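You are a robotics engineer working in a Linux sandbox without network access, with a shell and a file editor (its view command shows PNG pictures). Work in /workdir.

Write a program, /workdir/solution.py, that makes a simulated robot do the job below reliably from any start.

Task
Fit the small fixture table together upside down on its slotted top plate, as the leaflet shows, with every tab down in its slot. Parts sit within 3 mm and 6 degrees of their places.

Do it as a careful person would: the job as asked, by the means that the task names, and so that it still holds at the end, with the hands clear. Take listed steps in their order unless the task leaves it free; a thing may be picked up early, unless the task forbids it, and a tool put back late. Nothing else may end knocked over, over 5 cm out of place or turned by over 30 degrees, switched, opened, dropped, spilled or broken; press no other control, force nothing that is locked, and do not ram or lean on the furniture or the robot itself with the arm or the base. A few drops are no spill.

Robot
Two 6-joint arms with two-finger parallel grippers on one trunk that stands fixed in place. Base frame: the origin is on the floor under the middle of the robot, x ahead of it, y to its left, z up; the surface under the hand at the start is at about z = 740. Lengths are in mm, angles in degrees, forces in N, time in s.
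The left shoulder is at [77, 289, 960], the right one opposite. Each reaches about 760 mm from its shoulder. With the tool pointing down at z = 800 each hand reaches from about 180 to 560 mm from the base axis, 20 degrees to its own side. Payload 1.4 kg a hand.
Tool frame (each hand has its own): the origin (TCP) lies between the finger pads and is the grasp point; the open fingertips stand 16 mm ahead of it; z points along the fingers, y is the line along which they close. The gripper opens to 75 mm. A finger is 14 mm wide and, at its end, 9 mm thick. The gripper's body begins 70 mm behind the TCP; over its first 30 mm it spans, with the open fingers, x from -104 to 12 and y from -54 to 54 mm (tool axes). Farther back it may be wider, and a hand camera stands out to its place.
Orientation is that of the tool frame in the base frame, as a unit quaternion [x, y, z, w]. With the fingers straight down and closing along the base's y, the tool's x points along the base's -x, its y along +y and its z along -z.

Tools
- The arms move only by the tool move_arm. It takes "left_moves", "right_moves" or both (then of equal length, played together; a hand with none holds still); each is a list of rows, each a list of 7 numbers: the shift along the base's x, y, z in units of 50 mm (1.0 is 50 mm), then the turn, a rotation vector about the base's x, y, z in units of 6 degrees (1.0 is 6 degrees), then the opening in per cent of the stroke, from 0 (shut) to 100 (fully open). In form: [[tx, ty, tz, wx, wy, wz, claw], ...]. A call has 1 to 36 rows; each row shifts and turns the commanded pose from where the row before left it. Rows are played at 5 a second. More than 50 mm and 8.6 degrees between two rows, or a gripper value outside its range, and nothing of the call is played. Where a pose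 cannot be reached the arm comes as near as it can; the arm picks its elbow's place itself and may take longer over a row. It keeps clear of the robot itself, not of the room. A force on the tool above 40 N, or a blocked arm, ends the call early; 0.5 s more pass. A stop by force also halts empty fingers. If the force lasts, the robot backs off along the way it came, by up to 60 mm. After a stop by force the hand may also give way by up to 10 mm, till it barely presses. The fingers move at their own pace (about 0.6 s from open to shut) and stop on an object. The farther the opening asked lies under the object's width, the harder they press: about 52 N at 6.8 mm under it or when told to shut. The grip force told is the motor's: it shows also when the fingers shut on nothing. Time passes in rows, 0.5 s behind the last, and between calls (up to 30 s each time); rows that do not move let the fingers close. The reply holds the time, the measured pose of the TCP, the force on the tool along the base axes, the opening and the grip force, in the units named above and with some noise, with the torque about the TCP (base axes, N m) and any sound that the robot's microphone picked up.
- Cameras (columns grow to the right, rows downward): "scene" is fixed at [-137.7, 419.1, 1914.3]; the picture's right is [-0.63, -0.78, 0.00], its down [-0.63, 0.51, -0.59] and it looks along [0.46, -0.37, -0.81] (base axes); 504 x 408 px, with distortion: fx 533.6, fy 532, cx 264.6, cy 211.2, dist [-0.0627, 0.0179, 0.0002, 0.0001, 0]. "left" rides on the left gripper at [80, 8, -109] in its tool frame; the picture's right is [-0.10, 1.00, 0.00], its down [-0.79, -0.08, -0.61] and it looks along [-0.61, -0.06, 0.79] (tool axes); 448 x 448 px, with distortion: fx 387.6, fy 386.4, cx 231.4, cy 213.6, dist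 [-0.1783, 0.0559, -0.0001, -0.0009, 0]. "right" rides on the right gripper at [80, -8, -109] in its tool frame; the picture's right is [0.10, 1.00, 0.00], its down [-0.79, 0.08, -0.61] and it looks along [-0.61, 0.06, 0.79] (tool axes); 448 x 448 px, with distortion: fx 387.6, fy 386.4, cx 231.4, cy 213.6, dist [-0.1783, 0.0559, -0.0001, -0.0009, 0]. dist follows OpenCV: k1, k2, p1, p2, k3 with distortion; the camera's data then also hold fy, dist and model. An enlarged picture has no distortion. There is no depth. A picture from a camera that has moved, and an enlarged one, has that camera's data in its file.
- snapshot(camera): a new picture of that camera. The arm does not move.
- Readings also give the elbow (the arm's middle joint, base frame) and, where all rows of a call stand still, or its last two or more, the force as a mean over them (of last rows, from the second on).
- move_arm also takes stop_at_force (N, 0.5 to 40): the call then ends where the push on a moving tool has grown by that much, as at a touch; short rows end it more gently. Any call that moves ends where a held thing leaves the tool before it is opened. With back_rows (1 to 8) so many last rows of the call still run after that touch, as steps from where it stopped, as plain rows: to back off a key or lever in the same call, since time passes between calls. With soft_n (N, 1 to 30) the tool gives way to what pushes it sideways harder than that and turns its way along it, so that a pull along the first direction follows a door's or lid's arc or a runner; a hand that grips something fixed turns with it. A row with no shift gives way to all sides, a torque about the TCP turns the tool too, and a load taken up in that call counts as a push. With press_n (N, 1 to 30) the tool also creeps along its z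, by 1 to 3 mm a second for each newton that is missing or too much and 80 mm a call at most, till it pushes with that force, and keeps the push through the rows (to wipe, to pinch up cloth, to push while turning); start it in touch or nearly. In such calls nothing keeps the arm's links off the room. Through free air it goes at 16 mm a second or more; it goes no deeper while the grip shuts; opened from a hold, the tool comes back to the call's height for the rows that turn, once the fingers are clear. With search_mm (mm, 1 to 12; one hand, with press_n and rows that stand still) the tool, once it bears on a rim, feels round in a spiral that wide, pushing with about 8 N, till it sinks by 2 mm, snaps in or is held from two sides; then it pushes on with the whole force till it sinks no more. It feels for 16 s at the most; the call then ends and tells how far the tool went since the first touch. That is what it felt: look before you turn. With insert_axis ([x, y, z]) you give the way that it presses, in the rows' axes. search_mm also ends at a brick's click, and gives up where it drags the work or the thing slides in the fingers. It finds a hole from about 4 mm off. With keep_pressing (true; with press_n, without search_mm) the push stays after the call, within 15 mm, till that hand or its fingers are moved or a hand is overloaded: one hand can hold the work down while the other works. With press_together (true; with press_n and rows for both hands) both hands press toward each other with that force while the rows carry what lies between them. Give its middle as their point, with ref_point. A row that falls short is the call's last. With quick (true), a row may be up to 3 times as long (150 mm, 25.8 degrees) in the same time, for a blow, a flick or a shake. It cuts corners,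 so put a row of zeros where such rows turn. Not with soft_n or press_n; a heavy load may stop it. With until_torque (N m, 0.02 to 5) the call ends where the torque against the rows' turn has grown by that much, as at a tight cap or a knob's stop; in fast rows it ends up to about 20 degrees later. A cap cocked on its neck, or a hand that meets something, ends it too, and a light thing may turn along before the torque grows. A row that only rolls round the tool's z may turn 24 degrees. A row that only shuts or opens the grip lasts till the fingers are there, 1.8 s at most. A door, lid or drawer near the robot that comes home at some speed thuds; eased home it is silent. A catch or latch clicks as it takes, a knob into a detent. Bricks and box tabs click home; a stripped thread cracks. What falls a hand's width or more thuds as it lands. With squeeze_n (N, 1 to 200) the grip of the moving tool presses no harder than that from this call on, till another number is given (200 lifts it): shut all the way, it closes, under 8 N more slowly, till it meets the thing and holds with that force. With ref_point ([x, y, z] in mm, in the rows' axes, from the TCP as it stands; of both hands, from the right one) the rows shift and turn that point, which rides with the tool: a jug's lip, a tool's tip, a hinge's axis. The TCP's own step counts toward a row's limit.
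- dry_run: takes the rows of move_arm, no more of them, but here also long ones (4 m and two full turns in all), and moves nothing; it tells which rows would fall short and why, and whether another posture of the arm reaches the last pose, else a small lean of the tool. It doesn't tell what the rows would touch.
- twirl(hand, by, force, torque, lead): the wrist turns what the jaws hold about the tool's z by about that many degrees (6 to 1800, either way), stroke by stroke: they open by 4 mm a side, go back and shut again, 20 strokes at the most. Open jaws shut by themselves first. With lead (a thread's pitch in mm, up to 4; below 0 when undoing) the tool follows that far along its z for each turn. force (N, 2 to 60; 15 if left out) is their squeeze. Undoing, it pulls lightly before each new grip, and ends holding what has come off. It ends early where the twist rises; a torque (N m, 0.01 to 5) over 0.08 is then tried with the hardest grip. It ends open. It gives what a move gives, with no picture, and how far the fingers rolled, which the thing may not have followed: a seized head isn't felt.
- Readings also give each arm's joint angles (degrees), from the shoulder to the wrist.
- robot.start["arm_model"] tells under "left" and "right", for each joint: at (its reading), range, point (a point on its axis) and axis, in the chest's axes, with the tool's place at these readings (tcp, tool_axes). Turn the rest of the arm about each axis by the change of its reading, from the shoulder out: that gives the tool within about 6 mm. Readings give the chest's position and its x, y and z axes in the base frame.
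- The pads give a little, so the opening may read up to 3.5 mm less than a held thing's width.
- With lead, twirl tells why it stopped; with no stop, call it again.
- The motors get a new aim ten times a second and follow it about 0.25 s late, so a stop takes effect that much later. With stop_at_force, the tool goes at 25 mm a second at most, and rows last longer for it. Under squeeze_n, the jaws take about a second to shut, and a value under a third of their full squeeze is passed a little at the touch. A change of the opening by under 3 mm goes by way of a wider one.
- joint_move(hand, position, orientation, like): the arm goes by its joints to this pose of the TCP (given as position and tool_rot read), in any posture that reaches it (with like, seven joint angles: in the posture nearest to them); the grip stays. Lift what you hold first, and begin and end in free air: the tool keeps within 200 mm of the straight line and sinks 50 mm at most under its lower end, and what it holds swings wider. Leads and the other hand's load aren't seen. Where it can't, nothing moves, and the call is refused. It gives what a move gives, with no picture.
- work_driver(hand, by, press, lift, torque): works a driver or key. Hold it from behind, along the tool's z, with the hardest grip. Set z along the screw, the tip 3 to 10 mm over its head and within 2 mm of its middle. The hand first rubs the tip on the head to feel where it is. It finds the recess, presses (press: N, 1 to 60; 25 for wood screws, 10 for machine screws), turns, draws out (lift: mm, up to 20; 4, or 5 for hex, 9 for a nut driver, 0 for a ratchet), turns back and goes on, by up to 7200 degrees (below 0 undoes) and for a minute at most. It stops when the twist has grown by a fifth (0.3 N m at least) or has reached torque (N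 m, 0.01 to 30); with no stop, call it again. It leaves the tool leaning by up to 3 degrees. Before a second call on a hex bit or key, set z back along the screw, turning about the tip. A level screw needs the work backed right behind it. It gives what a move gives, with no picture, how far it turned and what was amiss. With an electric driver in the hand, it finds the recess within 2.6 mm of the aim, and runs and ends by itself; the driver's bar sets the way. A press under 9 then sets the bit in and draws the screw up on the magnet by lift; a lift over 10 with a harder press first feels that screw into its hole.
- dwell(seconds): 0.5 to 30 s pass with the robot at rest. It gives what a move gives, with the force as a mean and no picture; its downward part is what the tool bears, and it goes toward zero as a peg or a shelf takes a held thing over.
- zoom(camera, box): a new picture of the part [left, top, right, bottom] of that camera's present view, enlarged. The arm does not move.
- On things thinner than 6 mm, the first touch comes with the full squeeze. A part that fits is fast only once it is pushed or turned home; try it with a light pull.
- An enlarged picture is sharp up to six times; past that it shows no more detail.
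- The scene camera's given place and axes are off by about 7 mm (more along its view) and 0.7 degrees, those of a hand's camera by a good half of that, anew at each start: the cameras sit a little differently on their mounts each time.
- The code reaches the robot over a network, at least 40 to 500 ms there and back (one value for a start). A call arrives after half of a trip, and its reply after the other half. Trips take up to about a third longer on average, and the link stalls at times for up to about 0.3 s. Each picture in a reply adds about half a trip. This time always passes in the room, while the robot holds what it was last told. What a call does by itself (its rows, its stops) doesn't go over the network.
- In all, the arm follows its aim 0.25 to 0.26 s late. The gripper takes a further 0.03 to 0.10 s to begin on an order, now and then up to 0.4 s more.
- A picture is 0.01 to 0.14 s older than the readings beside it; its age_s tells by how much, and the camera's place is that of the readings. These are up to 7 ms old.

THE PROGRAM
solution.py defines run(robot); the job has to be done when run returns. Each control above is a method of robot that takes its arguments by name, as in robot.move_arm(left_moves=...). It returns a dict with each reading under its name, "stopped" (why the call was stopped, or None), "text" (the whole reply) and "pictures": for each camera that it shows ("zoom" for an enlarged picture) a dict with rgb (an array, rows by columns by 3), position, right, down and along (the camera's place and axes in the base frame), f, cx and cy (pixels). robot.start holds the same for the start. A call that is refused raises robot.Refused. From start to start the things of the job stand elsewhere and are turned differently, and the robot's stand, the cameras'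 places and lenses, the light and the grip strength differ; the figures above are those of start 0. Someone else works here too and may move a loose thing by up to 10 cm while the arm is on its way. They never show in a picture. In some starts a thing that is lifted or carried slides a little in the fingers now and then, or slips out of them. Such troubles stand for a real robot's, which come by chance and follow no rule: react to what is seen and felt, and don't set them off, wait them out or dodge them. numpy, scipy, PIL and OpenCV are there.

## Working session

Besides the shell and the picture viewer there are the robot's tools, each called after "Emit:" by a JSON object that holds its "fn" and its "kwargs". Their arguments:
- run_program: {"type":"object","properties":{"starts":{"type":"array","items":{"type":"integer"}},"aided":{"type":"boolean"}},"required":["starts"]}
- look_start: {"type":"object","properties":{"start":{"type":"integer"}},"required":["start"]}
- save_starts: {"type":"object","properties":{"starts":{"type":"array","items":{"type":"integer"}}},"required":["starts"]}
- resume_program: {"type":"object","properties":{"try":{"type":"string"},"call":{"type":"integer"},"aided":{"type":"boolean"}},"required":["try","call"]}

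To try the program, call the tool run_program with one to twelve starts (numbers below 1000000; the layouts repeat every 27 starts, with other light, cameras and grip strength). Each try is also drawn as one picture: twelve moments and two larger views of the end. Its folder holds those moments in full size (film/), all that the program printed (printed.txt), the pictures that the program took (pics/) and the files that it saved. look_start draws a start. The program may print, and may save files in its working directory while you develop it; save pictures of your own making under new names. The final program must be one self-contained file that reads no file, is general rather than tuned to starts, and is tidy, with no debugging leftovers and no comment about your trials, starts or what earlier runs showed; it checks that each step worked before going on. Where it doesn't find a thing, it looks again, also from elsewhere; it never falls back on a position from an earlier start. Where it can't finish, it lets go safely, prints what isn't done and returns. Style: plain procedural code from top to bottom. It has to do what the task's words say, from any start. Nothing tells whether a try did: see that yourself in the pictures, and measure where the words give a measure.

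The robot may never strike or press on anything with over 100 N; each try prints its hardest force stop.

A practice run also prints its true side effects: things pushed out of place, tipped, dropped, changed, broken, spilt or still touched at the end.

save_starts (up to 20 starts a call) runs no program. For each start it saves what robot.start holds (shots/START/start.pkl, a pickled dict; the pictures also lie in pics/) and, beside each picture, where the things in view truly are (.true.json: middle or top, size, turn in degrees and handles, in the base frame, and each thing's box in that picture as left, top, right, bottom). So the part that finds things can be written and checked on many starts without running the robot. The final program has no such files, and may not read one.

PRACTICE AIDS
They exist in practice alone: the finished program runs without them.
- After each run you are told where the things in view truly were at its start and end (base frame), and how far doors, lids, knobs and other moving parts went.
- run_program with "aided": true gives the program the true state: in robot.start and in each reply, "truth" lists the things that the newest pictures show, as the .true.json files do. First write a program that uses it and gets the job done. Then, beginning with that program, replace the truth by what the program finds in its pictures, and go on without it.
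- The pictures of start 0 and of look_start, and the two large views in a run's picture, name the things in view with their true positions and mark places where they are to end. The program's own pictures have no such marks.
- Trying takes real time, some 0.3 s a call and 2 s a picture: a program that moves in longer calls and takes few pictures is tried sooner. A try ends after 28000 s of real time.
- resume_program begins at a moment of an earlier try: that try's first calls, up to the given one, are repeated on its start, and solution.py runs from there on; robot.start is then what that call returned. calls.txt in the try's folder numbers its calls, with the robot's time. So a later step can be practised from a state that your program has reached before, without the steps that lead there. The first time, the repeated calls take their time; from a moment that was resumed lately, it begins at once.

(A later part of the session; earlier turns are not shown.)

```bash
cd /workdir; cat src/10_base.py src/20_vision.py
```

```text
import itertools

import cv2
import numpy as np
from scipy.ndimage import gaussian_filter1d, map_coordinates
from scipy.optimize import least_squares, linear_sum_assignment
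from scipy.spatial.transform import Rotation

# ---------------------------------------------------------------- the kit (mm)
# Plate frame: origin in the middle of its upper face, y along its long side.
# Sheet frame: origin in the middle of the upper edge, x along the sheet, z up.
# Leg frame: origin in the middle of the upper rim.
BENCH = 740.0
PLATE = (170.0, 250.0, 6.0)
THICK, BODY, TAB, SLOT = 4.8, 35.5, 5.5, 5.2
RACK_TOP, GROOVE = BENCH + 47.5, 13.5  # the upper edge of a sheet in its rack, and how deep it stands in it
LEG, LEG_HIGH, LEG_WALL = 32.0, 90.0, 2.5
RIB_X, APRON_X, END_Y = 38.65, 76.06, 116.11
CROSS_Y = (-78.67, -26.22, 26.22, 78.67)
CELL_X, CELL_Y, HOLE_Y, HOLE_R = 57.35, 97.39, 52.45, 8.05
SHEETS = {
    "long rib": dict(length=227.0, tab_at=HOLE_Y, tab=22.0, notches=CROSS_Y,
                     places=[(x, 0.0, 90.0) for x in (-RIB_X, RIB_X)]),
    "cross rib": dict(length=147.0, tab_at=CELL_X, tab=16.0, notches=(),
                      places=[(0.0, y, 0.0) for y in CROSS_Y]),
    "long apron": dict(length=227.0, tab_at=HOLE_Y, tab=30.0, notches=(),
                       places=[(x, 0.0, 90.0) for x in (-APRON_X, APRON_X)]),
    "short apron": dict(length=157.0, tab_at=24.05, tab=24.0, notches=(),
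                        places=[(0.0, y, 0.0) for y in (-END_Y, END_Y)]),
}
HOLES = np.array([(x, y) for x in (-CELL_X, 0, CELL_X) for y in (-HOLE_Y, 0, HOLE_Y)]
                 + [(0, -CELL_Y), (0, CELL_Y)])
KINDS = [*SHEETS, "leg"]  # in the leaflet's order
MASS = {"long rib": 0.3, "cross rib": 0.2, "long apron": 0.29, "short apron": 0.21, "leg": 0.2}

HANDS = ("left", "right")
WIDE_OPEN = 75.0
JOINTS = [0, 1, 3, 4, 5, 6]
STIFFNESS = np.array([80.0, 80.0, 80.0, 10.0, 10.0, 10.0])  # of the joints, N m / rad
BENT = 44.0  # an elbow that is straighter than this has to move slowly for the readings to hold
# Ways to grip: how far the hand leans over the part, and how far from its middle it holds it.
GRIPS = [(tilt, 0.0) for tilt in (5, 12, 20, 28, 35, 42, 48)]
LONG_GRIPS = GRIPS[:5] + [(tilt, HOLE_Y) for tilt in (20, 28, 35, 42, 48)]
LYING_GRIP = (-50, 0.0)  # for a leg that lies: the hand leans back once the leg stands
PINCH_AT = 55.0  # how far from its middle a sheet that lies is taken
HAND_OVER = np.array([385.0, 195.0, 940.0])  # where the left hand takes a sheet from the right one
TRAVEL_HEIGHT = BENCH + 125.0
# Sections of a finger: tool z, its x from and to, and its thickness.
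FINGER = np.array([(-62, -103, 7, 29), (-45, -80, 7, 24), (-25, -52, 6, 15), (-10, -35, 6, 9), (0, -24, 6, 7), (16, -7, 6, 3)])
FINGERTIPS = np.array([(6.0, -39.0, 16.0), (6.0, 39.0, 16.0)])


class Mishap(Exception):
    """A step did not go as it should."""


# ---------------------------------------------------------------- poses
def turn(x):
    """Pose from a shift (mm) and a rotation vector (degrees)."""
    T = np.eye(4)
    T[:3, :3] = cv2.Rodrigues(np.radians(np.array(x[3:6], float)))[0]
    T[:3, 3] = x[:3]
    return T


def shift(x, y, z, yaw=0.0):
    return turn([x, y, z, 0, 0, yaw])


def twist(T):
    """Shift and rotation vector of a pose."""
    return np.r_[T[:3, 3], Rotation.from_matrix(T[:3, :3]).as_rotvec(degrees=True)]


def inv(T):
    out = np.eye(4)
    out[:3, :3] = T[:3, :3].T
    out[:3, 3] = -T[:3, :3].T @ T[:3, 3]
    return out


def carry(T, points):
    return np.asarray(points, float) @ T[:3, :3].T + T[:3, 3]


def yaw_of(T):
    return np.degrees(np.arctan2(T[1, 0], T[0, 0]))


def level(T, z):
    """The pose T set upright at the height z."""
    return shift(T[0, 3], T[1, 3], z, yaw_of(T))


def grid(*sides, step=7.0):
    """Points that fill a box given by the two ends of each of its sides."""
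    ticks = [np.linspace(a, b, int(np.ceil((b - a) / step)) + 1) for a, b in sides]
    return np.stack(np.meshgrid(*ticks), -1).reshape(-1, 3)


def frame(axes, origin):
    T = np.eye(4)
    u, _, vt = np.linalg.svd(np.column_stack(axes))
    T[:3, :3] = u @ vt
    T[:3, 3] = origin
    return T


def tool_pose(x, y, z, yaw=0.0, tilt=0.0):
    """Fingers down, leaning by tilt towards the heading yaw; they close across it."""
    return shift(x, y, z, yaw) @ turn([0, 0, 0, 0, 180 - tilt, 0])


def read_pose(reply, side):
    T = np.eye(4)
    T[:3, :3] = Rotation.from_quat(reply[side + "_tool_rot"]).as_matrix()
    T[:3, 3] = reply[side + "_position"]
    return T


def camera_pose(pic):
    return frame([pic["right"], pic["down"], pic["along"]], pic["position"])


# ---------------------------------------------------------------- arm model
# Unknown errors of an arm: joint zeros, give of the joints under load, place of the arm's base,
# seat of the camera. The numbers are how large each is expected to be (degrees and mm).
ERROR_SPREAD = np.r_[[2.5] * 6, [1.5] * 4, 5, 5, 3, 0.5, 0.5, 0.5, 2.5, 2.5, 5.5, 0.3, 0.3, 0.3]


def make_arm(start, side):
    model, chest = start["arm_model"][side], np.array(start["chest position"])
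    axes = np.array(model["axis"])[JOINTS]
    pose = read_pose(start, side)
    arm = dict(side=side, at=np.array(model["at"])[JOINTS], range=np.array(model["range"])[JOINTS],
               points=np.array(model["point"])[JOINTS] + chest,
               axes=axes / np.linalg.norm(axes, axis=1)[:, None],
               home=frame(model["tool_axes"], model["tcp"] + chest),
               mount=inv(pose) @ camera_pose(start["pictures"][side]),
               opening=WIDE_OPEN, errors=np.zeros(len(ERROR_SPREAD)), sights=[], tips=None, held=None, parked=False)
    arm["aim"] = inverse(arm, pose)
    return arm


def forward(arm, q):
    """Tool pose as read, and a point and the axis of each joint, at the joint angles q."""
    M, points, axes = np.eye(4), [], []
    for p, w, angle in zip(arm["points"], arm["axes"], np.radians(q - arm["at"])):
        points.append(M[:3, :3] @ p + M[:3, 3])
        axes.append(M[:3, :3] @ w)
        E = np.eye(4)
        E[:3, :3] = cv2.Rodrigues(w * angle)[0]
        E[:3, 3] = p - E[:3, :3] @ p
        M = M @ E
    return M @ arm["home"], np.array(points), np.array(axes)


def inverse(arm, T):
    """Joint angles at which the tool is read at T, with the elbow up, or None."""
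    heading, sign = bearing(arm, carry(T, [-44, 0, -200])), arm["axes"][0][2]
    roll = (heading - yaw_of(T)) % 360 - 180
    q = np.array([sign * heading, 45, 65, 65, 90, sign * np.clip(roll, -115, 115)])
    for _ in range(20):
        F, points, axes = forward(arm, q)
        miss = np.r_[T[:3, 3] - F[:3, 3], 200 * cv2.Rodrigues(T[:3, :3] @ F[:3, :3].T)[0][:, 0]]
        if np.abs(miss).max() < 0.02:
            return q
        J = np.vstack([np.cross(axes, F[:3, 3] - points).T, 200 * axes.T])
        step = np.degrees(np.linalg.solve(J.T @ J + 25 * np.eye(6), J.T @ miss))
        q = q + step * min(1, 20 / np.abs(step).max())
        q[2] = max(q[2], 15)
    return None


def bearing(arm, point):
    """The heading from the arm's base to a point."""
    way = np.asarray(point)[:2] - arm["points"][0][:2]
    return np.degrees(np.arctan2(way[1], way[0]))


def joint_load(arm, q):
    """How much the hand and what it holds weigh on the four middle joints."""
    T, points, axes = forward(arm, q)
    mass = MASS[arm["held"]["kind"]] if arm["held"] else 0.0
    levers = [np.cross(carry(T, c) - points, [0, 0, -1]) for c in ([-44, 0, -120], [0, 0, 10])]
    return ((levers[0] + 0.25 * mass * levers[1]) * axes).sum(1)[1:5] / 400


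def model_pose(arm, q, load, errors):
    give = np.r_[0, (errors[6:10] + [0.5, 2, 2, 0.5]) * load, 0]
    base = shift(*arm["points"][0])
    return base @ turn(errors[10:16]) @ inv(base) @ forward(arm, q + errors[:6] + give)[0]


def true_pose(arm, q):
    """Where the tool truly is when its joints read q."""
    return model_pose(arm, q, joint_load(arm, q), arm["errors"])


def true_mount(arm):
    return arm["mount"] @ turn(arm["errors"][16:])


def joints_for(arm, T):
    """What the joints have to read for the tool to be truly at T, or None."""
    q = inverse(arm, shift(*(20 * (arm["points"][1] - T[:3, 3]) / np.linalg.norm(arm["points"][1] - T[:3, 3]))) @ T)
    for _ in range(3):
        if q is not None:
            q = inverse(arm, forward(arm, q)[0] @ inv(true_pose(arm, q)) @ T)
    return q


def slack(arm, q):
    """How far the arm is from its limits (degrees or mm): the joints' ends, a stretched elbow, its own shoulder."""
    if q is None:
        return -99.0
    low = np.maximum(arm["range"][:, 0], [-180, -180, 25, -180, -180, -180])
    T, points, _ = forward(arm, q)
    return min((q - low).min(), (arm["range"][:, 1] - q).min(), np.linalg.norm(carry(T, [90, 0, -120]) - points[1]) - 74)


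def at_ease(arm, T):
    """Whether the arm holds the tool pose T with room to spare and a well bent elbow."""
    q = joints_for(arm, T)
    return slack(arm, q) > 4 and q[2] > BENT - 5


# ---------------------------------------------------------------- pictures
def project(pic, points):
    """Pixels of points given in the camera's frame."""
    depth = np.maximum(points[..., 2], 1.0)
    x, y = np.clip(points[..., 0] / depth, -1.3, 1.3), np.clip(points[..., 1] / depth, -1.3, 1.3)
    k1, k2, p1, p2, k3 = pic.get("dist", np.zeros(5))
    r2 = x * x + y * y
    gain = 1 + r2 * (k1 + r2 * (k2 + r2 * k3))
    u = x * gain + 2 * p1 * x * y + p2 * (r2 + 2 * x * x)
    v = y * gain + 2 * p2 * x * y + p1 * (r2 + 2 * y * y)
    return np.stack([pic["f"] * u + pic["cx"], pic.get("fy", pic["f"]) * v + pic["cy"]], -1)


def rays(pic, pixels):
    """Directions, in the camera's frame, in which these pixels look."""
    K = np.array([[pic["f"], 0, pic["cx"]], [0, pic.get("fy", pic["f"]), pic["cy"]], [0, 0, 1]])
    flat = cv2.undistortPoints(np.array(pixels, float).reshape(-1, 1, 2), K, np.array(pic.get("dist", np.zeros(5))))
    return np.c_[flat[:, 0], np.ones(len(flat))]


def on_plane(pic, camera, pixels, z):
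    """Points at the height z that these pixels show."""
    way = rays(pic, pixels) @ camera[:3, :3].T
    return camera[:3, 3] + way * ((z - camera[2, 3]) / np.minimum(way[:, 2], -1e-3))[:, None]


def sample(image, pixels, order=1):
    return map_coordinates(image, [pixels[..., 1], pixels[..., 0]], order=order, mode="nearest")


def gripper_mask(arm, pic, opening):
    """The pixels that the gripper hides from its own camera."""
    mask = np.zeros(pic["rgb"].shape[:2], np.uint8)
    to_camera = inv(true_mount(arm))
    solids = [[(x, y, z) for x in (-20, 8) for y in np.linspace(-1, 1, 8) * max(54, opening / 2 + 30) for z in (-61, -85)]]
    for s in (-1, 1):
        for low, high in zip(FINGER[:-1], FINGER[1:]):
            solids.append([(x, s * (opening / 2 + y), z) for z, back, front, thick in (low, high)
                           for x in (back, front) for y in (0, thick)])
    for corners in solids:
        pixels = project(pic, carry(to_camera, corners))
        cv2.fillConvexPoly(mask, cv2.convexHull(pixels.round().astype(np.int32)), 1)
    return cv2.dilate(mask, np.ones((9, 9), np.uint8)) > 0


def prepare(pic, arm, opening):
    """Adds the smoothed colours, their gradients and the gripper's mask to a picture."""
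    colours = cv2.GaussianBlur(np.sqrt(pic["rgb"].astype(np.float32) + 10), (0, 0), 0.7) * 20
    pic["colours"] = np.moveaxis(colours, 2, 0)
    soft = cv2.GaussianBlur(colours, (0, 0), 1.3)
    gx, gy = cv2.Sobel(soft, -1, 1, 0) / 8, cv2.Sobel(soft, -1, 0, 1) / 8
    pic["slopes"] = np.dstack([gx[..., 0], gy[..., 0], (gx * gx).mean(2), (gx * gy).mean(2), (gy * gy).mean(2)])
    pic["hidden"] = gripper_mask(arm, pic, opening) if arm else np.zeros(colours.shape[:2], bool)
    return pic


# ---------------------------------------------------------------- edge models
# An edge model has a row for each point on an edge: the point, the edge's direction, the way
# across it, and 1 where the picture is known to get brighter that way (else 0).
def line(a, b, across, step, signed=0):
    a, b = np.array(a, float), np.array(b, float)
    length = np.linalg.norm(b - a)
    count = max(2, int(round(length / step)))
    share = (np.arange(count) + 0.5) / count
    return np.c_[a + share[:, None] * (b - a), np.tile(np.r_[(b - a) / length, across, signed], (count, 1))]


def rectangle(x, y, z, long_x, long_y, step, outward=1, signed=0, trim=0.8):
    a, b, rows = long_x / 2, long_y / 2, []
    for s in (-1, 1):
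        rows.append(line((x + s * a, y - b + trim, z), (x + s * a, y + b - trim, z), (s * outward, 0, 0), step, signed))
        rows.append(line((x - a + trim, y + s * b, z), (x + a - trim, y + s * b, z), (0, s * outward, 0), step, signed))
    return np.vstack(rows)


def moved(T, model):
    return np.c_[carry(T, model[:, :3]), model[:, 3:6] @ T[:3, :3].T, model[:, 6:9] @ T[:3, :3].T, model[:, 9]]


def plate_model():
    rows = [rectangle(0, 0, 0, *PLATE[:2], 9, outward=-1, signed=1)]
    for sheet in SHEETS.values():
        for x, y, yaw in sheet["places"]:
            for s in (-1, 1):
                slot = rectangle(s * sheet["tab_at"], 0, 0, sheet["tab"] + 0.4, SLOT, 5, signed=1, trim=1.2)
                rows.append(moved(shift(x, y, 0, yaw), slot))
    for x, y in HOLES:
        for angle in np.arange(12) * np.pi / 6:
            c, s = np.cos(angle), np.sin(angle)
            rows.append([[x + HOLE_R * c, y + HOLE_R * s, 0, -s, c, 0, c, s, 0, 1]])
    return np.vstack(rows)


PLATE_MODEL = plate_model()


def top_model(kind, step=4):
    """The outline of a part's upper face."""
    if kind == "leg":
        return np.vstack([rectangle(0, 0, 0, LEG, LEG, step / 2, outward=-1, trim=3.5),
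                          rectangle(0, 0, 0, LEG - 2 * LEG_WALL, LEG - 2 * LEG_WALL, step / 2, signed=1, trim=2)])
    sheet = SHEETS[kind]
    cuts = [-sheet["length"] / 2] + [x + s * (SLOT / 2 + 1.0) for x in sheet["notches"] for s in (-1, 1)]
    cuts.append(sheet["length"] / 2)
    return np.vstack([rectangle((a + b) / 2, 0, 0, b - a, 4.6 if sheet["notches"] else 5.1, step, outward=-1, trim=1.0)
                      for a, b in zip(cuts[::2], cuts[1::2])])


def box_of(kind, T):
    """A part as a box: the pose of its middle and its half sizes."""
    size = (LEG, LEG, LEG_HIGH) if kind == "leg" else (SHEETS[kind]["length"], THICK, BODY)
    return T @ shift(0, 0, -size[2] / 2), np.array(size) / 2


def unblocked(points, eye, boxes, margin=1.2):
    """Which points the eye sees past these boxes."""
    free = np.ones(len(points), bool)
    for T, half in boxes:
        a, b = carry(inv(T), points), carry(inv(T), eye)
        with np.errstate(divide="ignore", invalid="ignore"):
            t = (np.array([-1, 1])[:, None, None] * (half + margin) - a) / (b - a)
        free &= np.maximum(t.min(0).max(1), 0) > np.minimum(t.max(0).min(1), 1)
    return free


def in_sight(pic, pixels, border=4):
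    rows, columns = pic["hidden"].shape
    inside = (pixels >= border).all(-1) & (pixels < [columns - border, rows - border]).all(-1)
    return inside & ~sample(pic["hidden"], pixels, 0)


def edge_pixels(pic, T, model):
    """Pixels of a model at the pose T (camera frame), the normals there, and how the pixels follow the pose."""
    points = model[:, :3]
    pixels = project(pic, carry(T, points))
    along = project(pic, carry(T, points + 0.1 * model[:, 3:6])) - pixels
    normal = along[:, ::-1] * [1, -1] / (np.linalg.norm(along, axis=1)[:, None] + 1e-9)
    across = project(pic, carry(T, points + 0.1 * model[:, 6:9])) - pixels
    normal *= np.where((across * normal).sum(1) < 0, -1, 1)[:, None]
    follow = np.stack([project(pic, carry(T @ turn(0.01 * e), points)) - pixels for e in np.eye(6)], 2) / 0.01
    return pixels, normal, follow


def search(pic, T, model, spans):
    """Tries shifts and turns of the model about its origin; spans holds the values for each of the six."""
    pixels, normal, follow = edge_pixels(pic, T, model)
    tries = np.array(list(itertools.product(*spans)), np.float32)
    nx, ny = normal.T.astype(np.float32)
    rows, columns = pic["hidden"].shape
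    slopes = np.where(pic["hidden"][..., None], 0, pic["slopes"])
    slopes[[0, -1]] = slopes[:, [0, -1]] = 0
    scores = []
    for chunk in np.array_split(tries, len(tries) // 500 + 1):
        u = np.clip(pixels[:, 0] + chunk @ follow[:, 0].T + 0.5, 0, columns - 1).astype(int)
        v = np.clip(pixels[:, 1] + chunk @ follow[:, 1].T + 0.5, 0, rows - 1).astype(int)
        g = slopes[v, u]
        either = np.sqrt(np.maximum(g[..., 2] * nx * nx + 2 * g[..., 3] * nx * ny + g[..., 4] * ny * ny, 0))
        sideways = np.sqrt(np.maximum(g[..., 2] + g[..., 4] - either ** 2, 0))
        strength = np.where(model[:, 9] > 0, g[..., 0] * nx + g[..., 1] * ny, either)
        scores.append(np.sqrt(np.clip(strength - sideways, 0, 16)).sum(1))
    return T @ turn(tries[np.concatenate(scores).argmax()])


def find_edges(pic, pixels, normal, signed, reach):
    """How far along each normal the nearest clear edge lies, and whether there is one."""
    steps = np.arange(-reach - 1, reach + 1.01, 0.5)
    spots = pixels[:, None] + steps[None, :, None] * normal[:, None]
    along = normal[:, None, ::-1] * [1, -1]
    profile = np.array([sample(c, spots - along) + sample(c, spots + along) for c in pic["colours"]]) / 2
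    slope = 2 * gaussian_filter1d(profile, 1.0, axis=2, order=1, mode="nearest")
    strength = np.where(signed[:, None] > 0, slope[0], np.sqrt((slope ** 2).mean(0)))
    peaks = (strength[:, 1:-1] >= strength[:, :-2]) & (strength[:, 1:-1] > strength[:, 2:]) & (strength[:, 1:-1] > 2.5)
    merit = peaks * np.sqrt(np.abs(strength[:, 1:-1])) * np.exp(-(steps[1:-1] / reach) ** 2)
    k, i = merit.argmax(1) + 1, np.arange(len(pixels))
    a, b, c = strength[i, k - 1], strength[i, k], strength[i, k + 1]
    return steps[k] + 0.25 * (a - c) / np.minimum(a - 2 * b + c, -1e-6), merit.max(1) > 0


def refine(pic, T, model, prior, spread, reaches=(4, 3, 2, 2)):
    """Pulls the pose T (camera frame) onto the picture's edges, kept near prior by spread.

    Returns the pose, the share of the model's visible points that lie on an edge, their number,
    and how uncertain each of the pose's six numbers is left."""
    weights = np.diag(1 / np.array(spread, float) ** 2)
    for reach in reaches:
        pixels, normal, follow = edge_pixels(pic, T, model)
        seen = in_sight(pic, pixels)
        if seen.sum() < 4:
            return prior, 0.0, 0, np.array(spread, float)
        miss, found = find_edges(pic, pixels[seen], normal[seen], model[seen, 9], reach)
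        J = np.einsum("ij,ijk->ik", normal[seen], follow[seen])
        x, back = np.zeros(6), twist(inv(T) @ prior)
        for scale in (reach / 2, reach / 4, 0.5, 0.5):
            w = found / (1 + ((miss - J @ x) / scale) ** 2) / 0.8 ** 2
            H = J.T @ (w[:, None] * J) + weights
            x = np.linalg.solve(H, J.T @ (w * miss) + weights @ back)
        T = T @ turn(x)
    good = found & (np.abs(miss - J @ x) < 1.0)
    return T, good.mean(), int(good.sum()), np.sqrt(np.diag(np.linalg.inv(H)))


def span(reach, step):
    return np.arange(-reach, reach + step / 2, step) if reach else [0.0]
```

```bash
cd /workdir; cat src/25_find.py src/27_lying.py
```

```text
# ---------------------------------------------------------------- finding things
def lay_flat(pic, z, step, channel):
    """One colour of a picture laid on the level z (rows along y), what of it is seen, and its first corner."""
    camera = pic["camera"]
    spots = on_plane(pic, camera, np.mgrid[0:449:16, 0:449:16].reshape(2, -1).T, z)
    spots = spots[np.linalg.norm(spots - camera[:3, 3], axis=1) < 620]
    low, high = spots.min(0)[:2], spots.max(0)[:2]
    y, x = np.mgrid[low[1]:high[1]:step, low[0]:high[0]:step]
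    pixels = project(pic, carry(inv(camera), np.dstack([x, y, np.full_like(x, z)])))
    values = cv2.remap(pic["colours"][channel], pixels.astype(np.float32), None, cv2.INTER_LINEAR,
                       borderMode=cv2.BORDER_REPLICATE)
    return values, in_sight(pic, pixels), low


def band_pass(image, seen, fine, coarse):
    weight = seen.astype(np.float32)
    near, far = (cv2.GaussianBlur(image * weight, (0, 0), s) / (cv2.GaussianBlur(weight, (0, 0), s) + 1e-3)
                 for s in (fine, coarse))
    return (near - far) * weight


def plate_pattern(yaw, step, size):
    """The plate seen from above: 1 on the steel, 0 in its openings and around it."""
    y, x = (np.mgrid[:3 * size, :3 * size] - (3 * size - 1) / 2) * step / 3
    c, s = np.cos(np.radians(yaw)), np.sin(np.radians(yaw))
    x, y = np.abs(c * x + s * y), np.abs(c * y - s * x)
    steel = (x < PLATE[0] / 2) & (y < PLATE[1] / 2)
    for a, b in HOLES[(HOLES >= 0).all(1)]:
        steel &= np.hypot(x - a, y - b) > HOLE_R
    for sheet in SHEETS.values():
        for a, b, turned in sheet["places"]:
            along, across = (y, x - a) if turned else (x, y - b)
            steel &= (np.abs(along - sheet["tab_at"]) > sheet["tab"] / 2) | (np.abs(across) > SLOT / 2)
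    return cv2.resize(steel.astype(np.float32), (size, size), interpolation=cv2.INTER_AREA)


def find_plate(pic):
    """The plate's pose in the camera's frame, or None."""
    step, size = 2.5, 131
    red, seen, low = lay_flat(pic, BENCH + PLATE[2], step, 0)
    marks = np.pad(np.tanh(band_pass(red, seen, 1, 4) / 12), size // 2)
    pattern, guesses = band_pass(plate_pattern(0, step, size), np.ones((size, size)), 1.3, 4), []
    for yaw, scale in itertools.product(range(0, 180, 4), (0.94, 1, 1.06)):
        turned = cv2.warpAffine(pattern, cv2.getRotationMatrix2D((size // 2, size // 2), -yaw, scale), (size, size))
        _, score, _, at = cv2.minMaxLoc(cv2.matchTemplate(marks, turned, cv2.TM_CCORR))
        guesses.append((score / scale, yaw, scale, at))
    for _, yaw, scale, at in sorted(guesses, reverse=True)[:6]:
        T = inv(pic["camera"]) @ shift(*(low + step * np.array(at)), BENCH + PLATE[2], yaw)
        T[:3, 3] /= scale
        T = search(pic, T, PLATE_MODEL[::2], [span(3, 1.5), span(3, 1.5), span(8, 8), span(4, 4), span(4, 4), span(2, 2)])
        T, share, count, _ = refine(pic, T, PLATE_MODEL, T, [20, 20, 20, 5, 5, 5], (6, 5, 4, 3, 2, 2))
        if share > 0.7 and count > 130:
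            return T
    return None


def find_fingertips(arm, pics):
    """Directions in which the camera sees the open fingers' tips; the fingers stay dark in all pictures."""
    bright, tips = cv2.GaussianBlur(np.max([pic["rgb"].max(2) for pic in pics], 0), (0, 0), 0.7), []
    expected = project(pics[0], carry(inv(arm["mount"]), FINGERTIPS))
    for u, v in expected.round().astype(int) - 40:
        patch = bright[v:v + 111, u:u + 81]
        dark = patch < 0.6 * np.percentile(patch, 6) + 0.4 * np.percentile(patch[:12], 10)
        labels = cv2.connectedComponents(cv2.morphologyEx(np.uint8(dark), cv2.MORPH_OPEN, np.ones((3, 3))))[1]
        finger = labels == np.bincount(labels[-1], dark[-1]).argmax()
        row = finger.any(1).argmax()
        if not 0 < row < 85 or finger[row + 2].sum() > 14:
            return None
        tips.append((u + np.flatnonzero(finger[row + 2]).mean(), v + row - 0.5))
    apart = np.diff(tips, axis=0) - np.diff(expected, axis=0)
    return rays(pics[0], tips)[:, :2] if (np.abs(apart) < [28, 7]).all() else None


def peaks(score, least, apart):
    """Rows and columns of the highest places of a map, best first."""
    tops = (score > least) & (score == cv2.dilate(score, np.ones(apart, np.uint8)))
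    return sorted(zip(*np.nonzero(tops)), key=lambda at: -score[at])


def fit_top(pic, kind, T, reach, boxes=(), height=1.5):
    """Fits a part's upper face near the pose T. Returns its pose and the share of its outline that was met."""
    model = top_model(kind)
    model = model[unblocked(carry(T, model[:, :3]), pic["camera"][:3, 3], boxes)]
    prior = inv(pic["camera"]) @ T
    if in_sight(pic, project(pic, carry(prior, model[:, :3]))).sum() < 0.5 * len(top_model(kind)):
        return None, 0.0
    if kind == "leg":
        spans, spread = [span(reach, 1), span(reach, 1), [0], [0], [0], span(6, 3)], [5, 5, height, 0.3, 0.3, 10]
    else:
        spans, spread = [[0], span(reach, 0.5), [0], [0], [0], span(1.5, 0.5)], [3, 5, height, 0.2, 0.3, 3]
    seen, share, _, _ = refine(pic, search(pic, prior, model, spans), model, prior, spread, (2, 2, 2))
    return pic["camera"] @ seen, share


def leg_guesses(pic):
    """Places where a picture shows something like the bright rim and the dark mouth of a leg."""
    step, size = 1.6, 25
    blue, seen, low = lay_flat(pic, BENCH + LEG_HIGH, step, 2)
    blue = np.log(cv2.GaussianBlur(blue, (0, 0), 0.6))
    y, x = (np.mgrid[:size, :size] - size // 2) * step
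    yaws, scores = range(0, 90, 10), []
    for yaw in np.radians(yaws):
        sides = []
        for angle in yaw + np.arange(4) * np.pi / 2:
            out, along = x * np.cos(angle) + y * np.sin(angle), y * np.cos(angle) - x * np.sin(angle)
            rim, mouth = ((np.abs(out - at) < 1.3) & (np.abs(along) < at - 2) for at in (LEG / 2 - 1.2, LEG / 2 - 6.5))
            sides.append(cv2.filter2D(blue, -1, np.float32(rim / rim.sum() - mouth / mouth.sum())))
        scores.append(np.min(sides, 0))
    best = np.max(scores, 0) * cv2.erode(seen.astype(np.uint8), np.ones((17, 17), np.uint8), borderValue=0)
    return [(best[at], shift(*(low + step * np.array(at[::-1])), BENCH + LEG_HIGH, yaws[np.argmax(scores, 0)[at]]))
            for at in peaks(best, 0.16, (17, 17))[:8]]


def leg_is_plain(pic, T):
    """Whether the picture shows an even, dark body under the rim at T."""
    eye = carry(inv(T), pic["camera"][:3, 3])
    axis = np.abs(eye[:2]).argmax()
    face = grid((np.sign(eye[axis]) * LEG / 2,) * 2, (-9, 9), (-70, -12), step=4)[:, [axis, 1 - axis, 2]]
    pixels = project(pic, carry(inv(pic["camera"]) @ T, face))
    red = sample(pic["colours"][0], pixels[in_sight(pic, pixels)])
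    return len(red) < 10 or np.percentile(red, 80) < 1.16 * np.percentile(red, 20)


def nearest_views(pics, point, count):
    """The pictures that show a point from nearest."""
    seeing = [pic for pic in pics if in_sight(pic, project(pic, carry(inv(pic["camera"]), [point])), 10)[0]]
    return sorted(seeing, key=lambda pic: np.linalg.norm(pic["camera"][:3, 3] - point))[:count]


def find_legs(pics):
    """The poses of the legs that stand on the bench in these pictures, the surest first."""
    legs = []
    guesses = [guess for pic in pics for guess in leg_guesses(pic) if leg_is_plain(pic, guess[1])]
    for _, T in sorted(guesses, key=lambda guess: -guess[0]):
        if all(np.linalg.norm(T[:2, 3] - leg[:2, 3]) > LEG - 4 for leg in legs):
            boxes = [box_of("leg", leg) for leg in legs]
            fits = [fit_top(pic, "leg", T, 5, boxes) for pic in nearest_views(pics, T[:3, 3], 3)]
            fits = sorted([fit for fit in fits if fit[0] is not None], key=lambda fit: -fit[1])
            if fits and fits[0][1] > 0.6 and np.mean([fit[1] for fit in fits]) > 0.5:
                legs.append(level(fits[0][0], BENCH + LEG_HIGH))
    return legs


def ridge(image, step):
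    """By what share a strip as wide as a sheet, running along the rows, outshines both its sides."""
    middle, apart = cv2.blur(image, (3, 2 * int(1.5 / step) + 1)), int(round(6 / step))
    return 1 - np.maximum(np.roll(middle, apart, 0), np.roll(middle, -apart, 0)) / np.maximum(middle, 1)


def sheet_guesses(pic):
    """Places where a picture shows a long bright strip at the height of a sheet in its rack."""
    step = 2.0
    blue, seen, low = lay_flat(pic, RACK_TOP, step, 2)
    size, guesses = int(np.hypot(*blue.shape)), []
    seen = cv2.erode(seen.astype(np.uint8), np.ones((7, 7), np.uint8), borderValue=0)
    for yaw in range(-88, 90, 4):
        A = cv2.getRotationMatrix2D((blue.shape[1] / 2, blue.shape[0] / 2), yaw, 1)
        A[:, 2] += (size - np.array(blue.shape[::-1])) / 2
        strips = np.clip(ridge(cv2.warpAffine(blue, A, (size, size)), step), -0.05, 0.25)
        score = cv2.blur(strips * cv2.warpAffine(seen, A, (size, size)), (int(80 / step), 1))
        for row, column in peaks(score, 0.13, (7, 61)):
            spot = cv2.invertAffineTransform(A) @ [column, row, 1]
            guesses.append((score[row, column], shift(*(low + step * spot), RACK_TOP, yaw)))
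    return guesses


def strip_profile(pic, T, boxes):
    """The bright strip near the pose T: its pose, and its brightness along it (NaN where it can't be told)."""
    across, along = np.mgrid[-20:21, -240:241]
    points = carry(T, np.dstack([along, across, 0 * along]))
    pixels = project(pic, carry(inv(pic["camera"]), points))
    seen = in_sight(pic, pixels[20]) & (np.linalg.norm(points[20] - pic["camera"][:3, 3], axis=1) < 700)
    seen &= unblocked(points[20], pic["camera"][:3, 3], boxes, 5)
    core = seen & (np.abs(along[0]) < 60)
    if core.sum() < 50:
        return None, None
    patch = sample(pic["colours"][2], pixels)
    strips, columns = np.clip(ridge(patch, 1), -0.05, 0.4), np.arange(481)
    lines = list(itertools.product(span(6, 0.5), span(0.05, 0.005)))
    rows = np.array([20 + offset + slope * along[0] for offset, slope in lines])
    scores = map_coordinates(strips, [rows, columns + 0 * rows], order=1)
    best = (np.maximum(scores, 0) * seen * np.exp(-(along[0] / 120) ** 2)).sum(1).argmax()
    red, blue = (map_coordinates(image, [rows[best], columns], order=1) for image in (sample(pic["colours"][0], pixels), patch))
    if np.median(scores[best][core]) < 0.16 or np.median((blue / red)[core]) < 0.815:  # wood is not grey
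        return None, np.where(seen, 0.0, np.nan)
    middle, left, right = (np.mean([map_coordinates(patch, [rows[best] + side + d, columns], order=1, mode="nearest")
                                    for d in (-1, 0, 1)], 0) for side in (0, -6, 6))
    top = np.percentile(middle[core], 60)
    seen &= np.minimum(left, right) < 0.9 * top
    return T @ shift(0, lines[best][0], 0, np.degrees(lines[best][1])), np.where(seen, np.minimum(middle / top, 1.08), np.nan)


def sheet_scores(profile):
    """How well each kind of sheet, with its middle at each place, explains a strip's brightness."""
    scores = []
    for sheet in SHEETS.values():
        half = sheet["length"] / 2
        score = np.convolve(np.nan_to_num(np.clip(profile - 0.85, -0.2, 0.05)), np.ones(int(sheet["length"])), "same") / 25
        for s in (-1, 1):
            inside, outside = (np.mean([np.roll(profile, -int(s * (half + side * d))) for d in (1.5, 2.5, 3.5, 4.5)], 0)
                               for side in (-1, 1))
            score += np.nan_to_num(np.minimum(inside - outside, 0.2))
        for x in sheet["notches"]:
            notch, beside = (np.mean([np.roll(profile, -int(round(x + d))) for d in ds], 0)
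                             for ds in ((-2, -1, 0, 1, 2), (-10, -8, 8, 10)))
            score += np.nan_to_num(np.minimum(beside - notch, 0.15) - 0.03)
        scores.append(score)
    return cv2.blur(np.array(scores), (3, 1))


def find_sheets(pics, boxes):
    """The sheets that stand in their racks in these pictures: for each, its score and pose as each kind."""
    sheets, tried = [], []
    for _, T in sorted([guess for pic in pics for guess in sheet_guesses(pic)], key=lambda guess: -guess[0]):
        if any((np.abs(carry(inv(other), T[:3, 3])[:2]) < [reach, 22]).all() for other, reach in tried):
            continue
        views = [(np.linalg.norm(pic["camera"][:3, 3] - T[:3, 3]), *strip_profile(pic, T, boxes))
                 for pic in nearest_views(pics, T[:3, 3], 4)]
        views = [view for view in views if view[2] is not None]
        good = [view for view in views if view[1] is not None]
        tried.append((T, 40))
        if good and 2 * len(good) >= len(views) + (len(views) == 2):
            scores = sum(sheet_scores(profile) / distance ** 3 for distance, _, profile in good)
            scores = scores[:, 150:331] / sum(1 / view[0] ** 3 for view in good)
            if scores.max() > 0.2:
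                sheets.append({kind: (row.max(), good[0][1] @ shift(row.argmax() - 90, 0, 0)) for kind, row in zip(SHEETS, scores)})
                kind = list(SHEETS)[scores.max(1).argmax()]
                tried.append((sheets[-1][kind][1], SHEETS[kind]["length"] / 2 + 40))
    return sheets


def sort_sheets(sheets, kinds, known):
    """Gives these kinds to the sheets that suit them best. Returns the kinds and poses of those that were found.

    A sheet that stands where one of the known parts stood is more likely of that part's kind."""
    scores = np.zeros((len(sheets), len(SHEETS)))
    for (i, sheet), (j, kind) in itertools.product(enumerate(sheets), enumerate(SHEETS)):
        score, T = sheet[kind]
        scores[i, j] = score + 0.3 * any(part["kind"] == kind and np.linalg.norm(part["pose"][:3, 3] - T[:3, 3]) < 15 for part in known)
    columns = [list(SHEETS).index(kind) for kind in kinds]
    return [(kinds[j], sheets[i][kinds[j]][1]) for i, j in zip(*linear_sum_assignment(-scores[:, columns]))
            if scores[i, columns[j]] > max(0.2, scores[i].max() - 0.15)]


def place_sheet(pic, kind, expected, boxes):
    """The pose of a sheet that is expected in its rack, or None if the picture doesn't show it there."""
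    T, profile = strip_profile(pic, expected, boxes)
    if T is None:
        return None
    scores = dict(zip(SHEETS, sheet_scores(profile)[:, 222:259]))
    if scores[kind].max() < max(0.2, np.max(list(scores.values())) - 0.15):
        return None
    return T @ shift(scores[kind].argmax() - 18, 0, 0)


# ---------------------------------------------------------------- finding fallen parts
# A part that lies is placed by its upper face: origin in its middle, x along the part, z up.
def lying(kind):
    """The pose of a lying part in the frame of its upper face."""
    if kind == "leg":
        return turn([-LEG_HIGH / 2, 0, -LEG / 2, 0, -90, 0])
    return turn([0, -BODY / 2, -THICK / 2, 90, 0, 0])


def face_model(kind):
    """The outline of a lying part's upper face; the ends count twice."""
    if kind == "leg":
        model = rectangle(0, 0, 0, LEG_HIGH, LEG - 2, 3, trim=2)
    else:
        sheet = SHEETS[kind]
        model = rectangle(0, 0, 0, sheet["length"], BODY, 3)
        model[:, 1] += TAB * (model[:, 7] > 0) * (np.abs(np.abs(model[:, 0]) - sheet["tab_at"]) < sheet["tab"] / 2)
    return np.vstack([model, model[model[:, 6] != 0]])


def face_points(kind):
    """Points well inside a lying part's upper face."""
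    long, wide = face_model(kind)[:, :2].min(0) + 6
    return grid((long, -long), (wide, -wide), (0, 0), step=4)


def not_steel(red, green, blue):
    """Where the colours are those of wood or of the bench."""
    return (blue < 0.8 * red) | (green > 1.08 * np.maximum(red, blue))


def face_guesses(pic, kind, near, reach):
    """Places near a point, at its height, where a picture shows something like a lying part: even steel in its outline."""
    step, model, inside = 3.0, face_model(kind), face_points(kind)
    (red, seen, low), (green, _, _), (blue, _, _) = (lay_flat(pic, near[2], step, channel) for channel in range(3))
    edges = sum((cv2.Sobel(c, -1, 1, 0) + 1j * cv2.Sobel(c, -1, 0, 1)) ** 2 for c in (red, green, blue)) / 192
    edges *= cv2.erode(np.uint8(seen), np.ones((3, 3))) / (np.abs(edges) + 16)
    marks = np.float32(np.dstack([edges.real, edges.imag, np.maximum(np.abs(edges), seen & not_steel(red, green, blue))]))
    half, guesses = int(model[:, 0].max() / step) + 4, []
    marks = np.pad(cv2.GaussianBlur(marks, (0, 0), 0.5), [(half, half), (half, half), (0, 0)])
    wanted = cv2.circle(np.zeros(red.shape, np.uint8), np.rint((near[:2] - low) / step).astype(int).tolist(), int(reach / step), 1, -1)
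    for yaw in range(0, 180 if kind == "leg" else 360, 4):
        T, pattern = shift(0, 0, 0, yaw), np.zeros((2 * half + 1, 2 * half + 1, 3), np.float32)
        across = moved(T, model)[:, 6:8] @ [1, 1j]
        for channel, (points, values) in enumerate([(model, (across ** 2).real), (model, (across ** 2).imag), (inside, -1)]):
            u, v = np.rint(carry(T, points[:, :3])[:, :2].T / step + half).astype(int)
            np.add.at(pattern[..., channel], (v, u), values / len(points))
        _, score, _, at = cv2.minMaxLoc(cv2.matchTemplate(marks, pattern, cv2.TM_CCORR), wanted)
        guesses.append((score, shift(*(low + step * np.array(at)), near[2], yaw)))
    return [T for _, T in sorted(guesses, key=lambda guess: -guess[0])[:4]]


def fit_face(pic, kind, T, boxes, slant):
    """Fits a part's face near the pose T and about as slanted. Returns its pose and how well it shows, from 0 to 1."""
    whole, inside, prior = face_model(kind), face_points(kind), inv(pic["camera"]) @ T
    model = whole[unblocked(carry(T, whole[:, :3]), pic["camera"][:3, 3], boxes, -1)]
    if in_sight(pic, project(pic, carry(prior, model[:, :3]))).sum() < 0.55 * len(whole):
        return T, 0.0
    prior = search(pic, prior, model[::2], [span(8, 1), span(6, 1), span(8, 4), [0], [0], span(3, 1)])
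    seen = refine(pic, prior, model, prior, [5, 5, 6, slant, slant, 3], (3, 2, 2))[0]
    pixels, normal, _ = edge_pixels(pic, seen, model)
    miss, found = find_edges(pic, pixels, normal, model[:, 9], 2)
    met, shown = found & (np.abs(miss) < 1), in_sight(pic, pixels)
    sides = [model[:, 6] < 0, model[:, 6] > 0, model[:, 7] < 0, model[:, 7] > 0, model[:, 1] > BODY / 2 + 1]
    shares = [((met & shown & side).sum() + 1) / ((shown & side).sum() + 2) for side in sides[:4 if kind == "leg" else 5]]
    pixels = project(pic, carry(seen, inside))
    pixels = pixels[in_sight(pic, pixels)]
    rough = sample(pic["slopes"][..., 2] + pic["slopes"][..., 4], pixels) > 6
    even = 1 - np.mean(rough | not_steel(*(sample(colour, pixels) for colour in pic["colours"])))
    return pic["camera"] @ seen, np.prod(shares) ** (1 / len(shares)) * min(1, even / 0.7)


def best_face(pic, kind, guesses, boxes):
    """The best fit of a lying part's face to these guesses, and its score; a level one is preferred."""
    fits = [(*fit_face(pic, kind, T, boxes, slant), slant) for T in guesses for slant in (0.05, 4)]
    return max(fits, key=lambda fit: fit[1] - 0.025 * fit[2])[:2]
```

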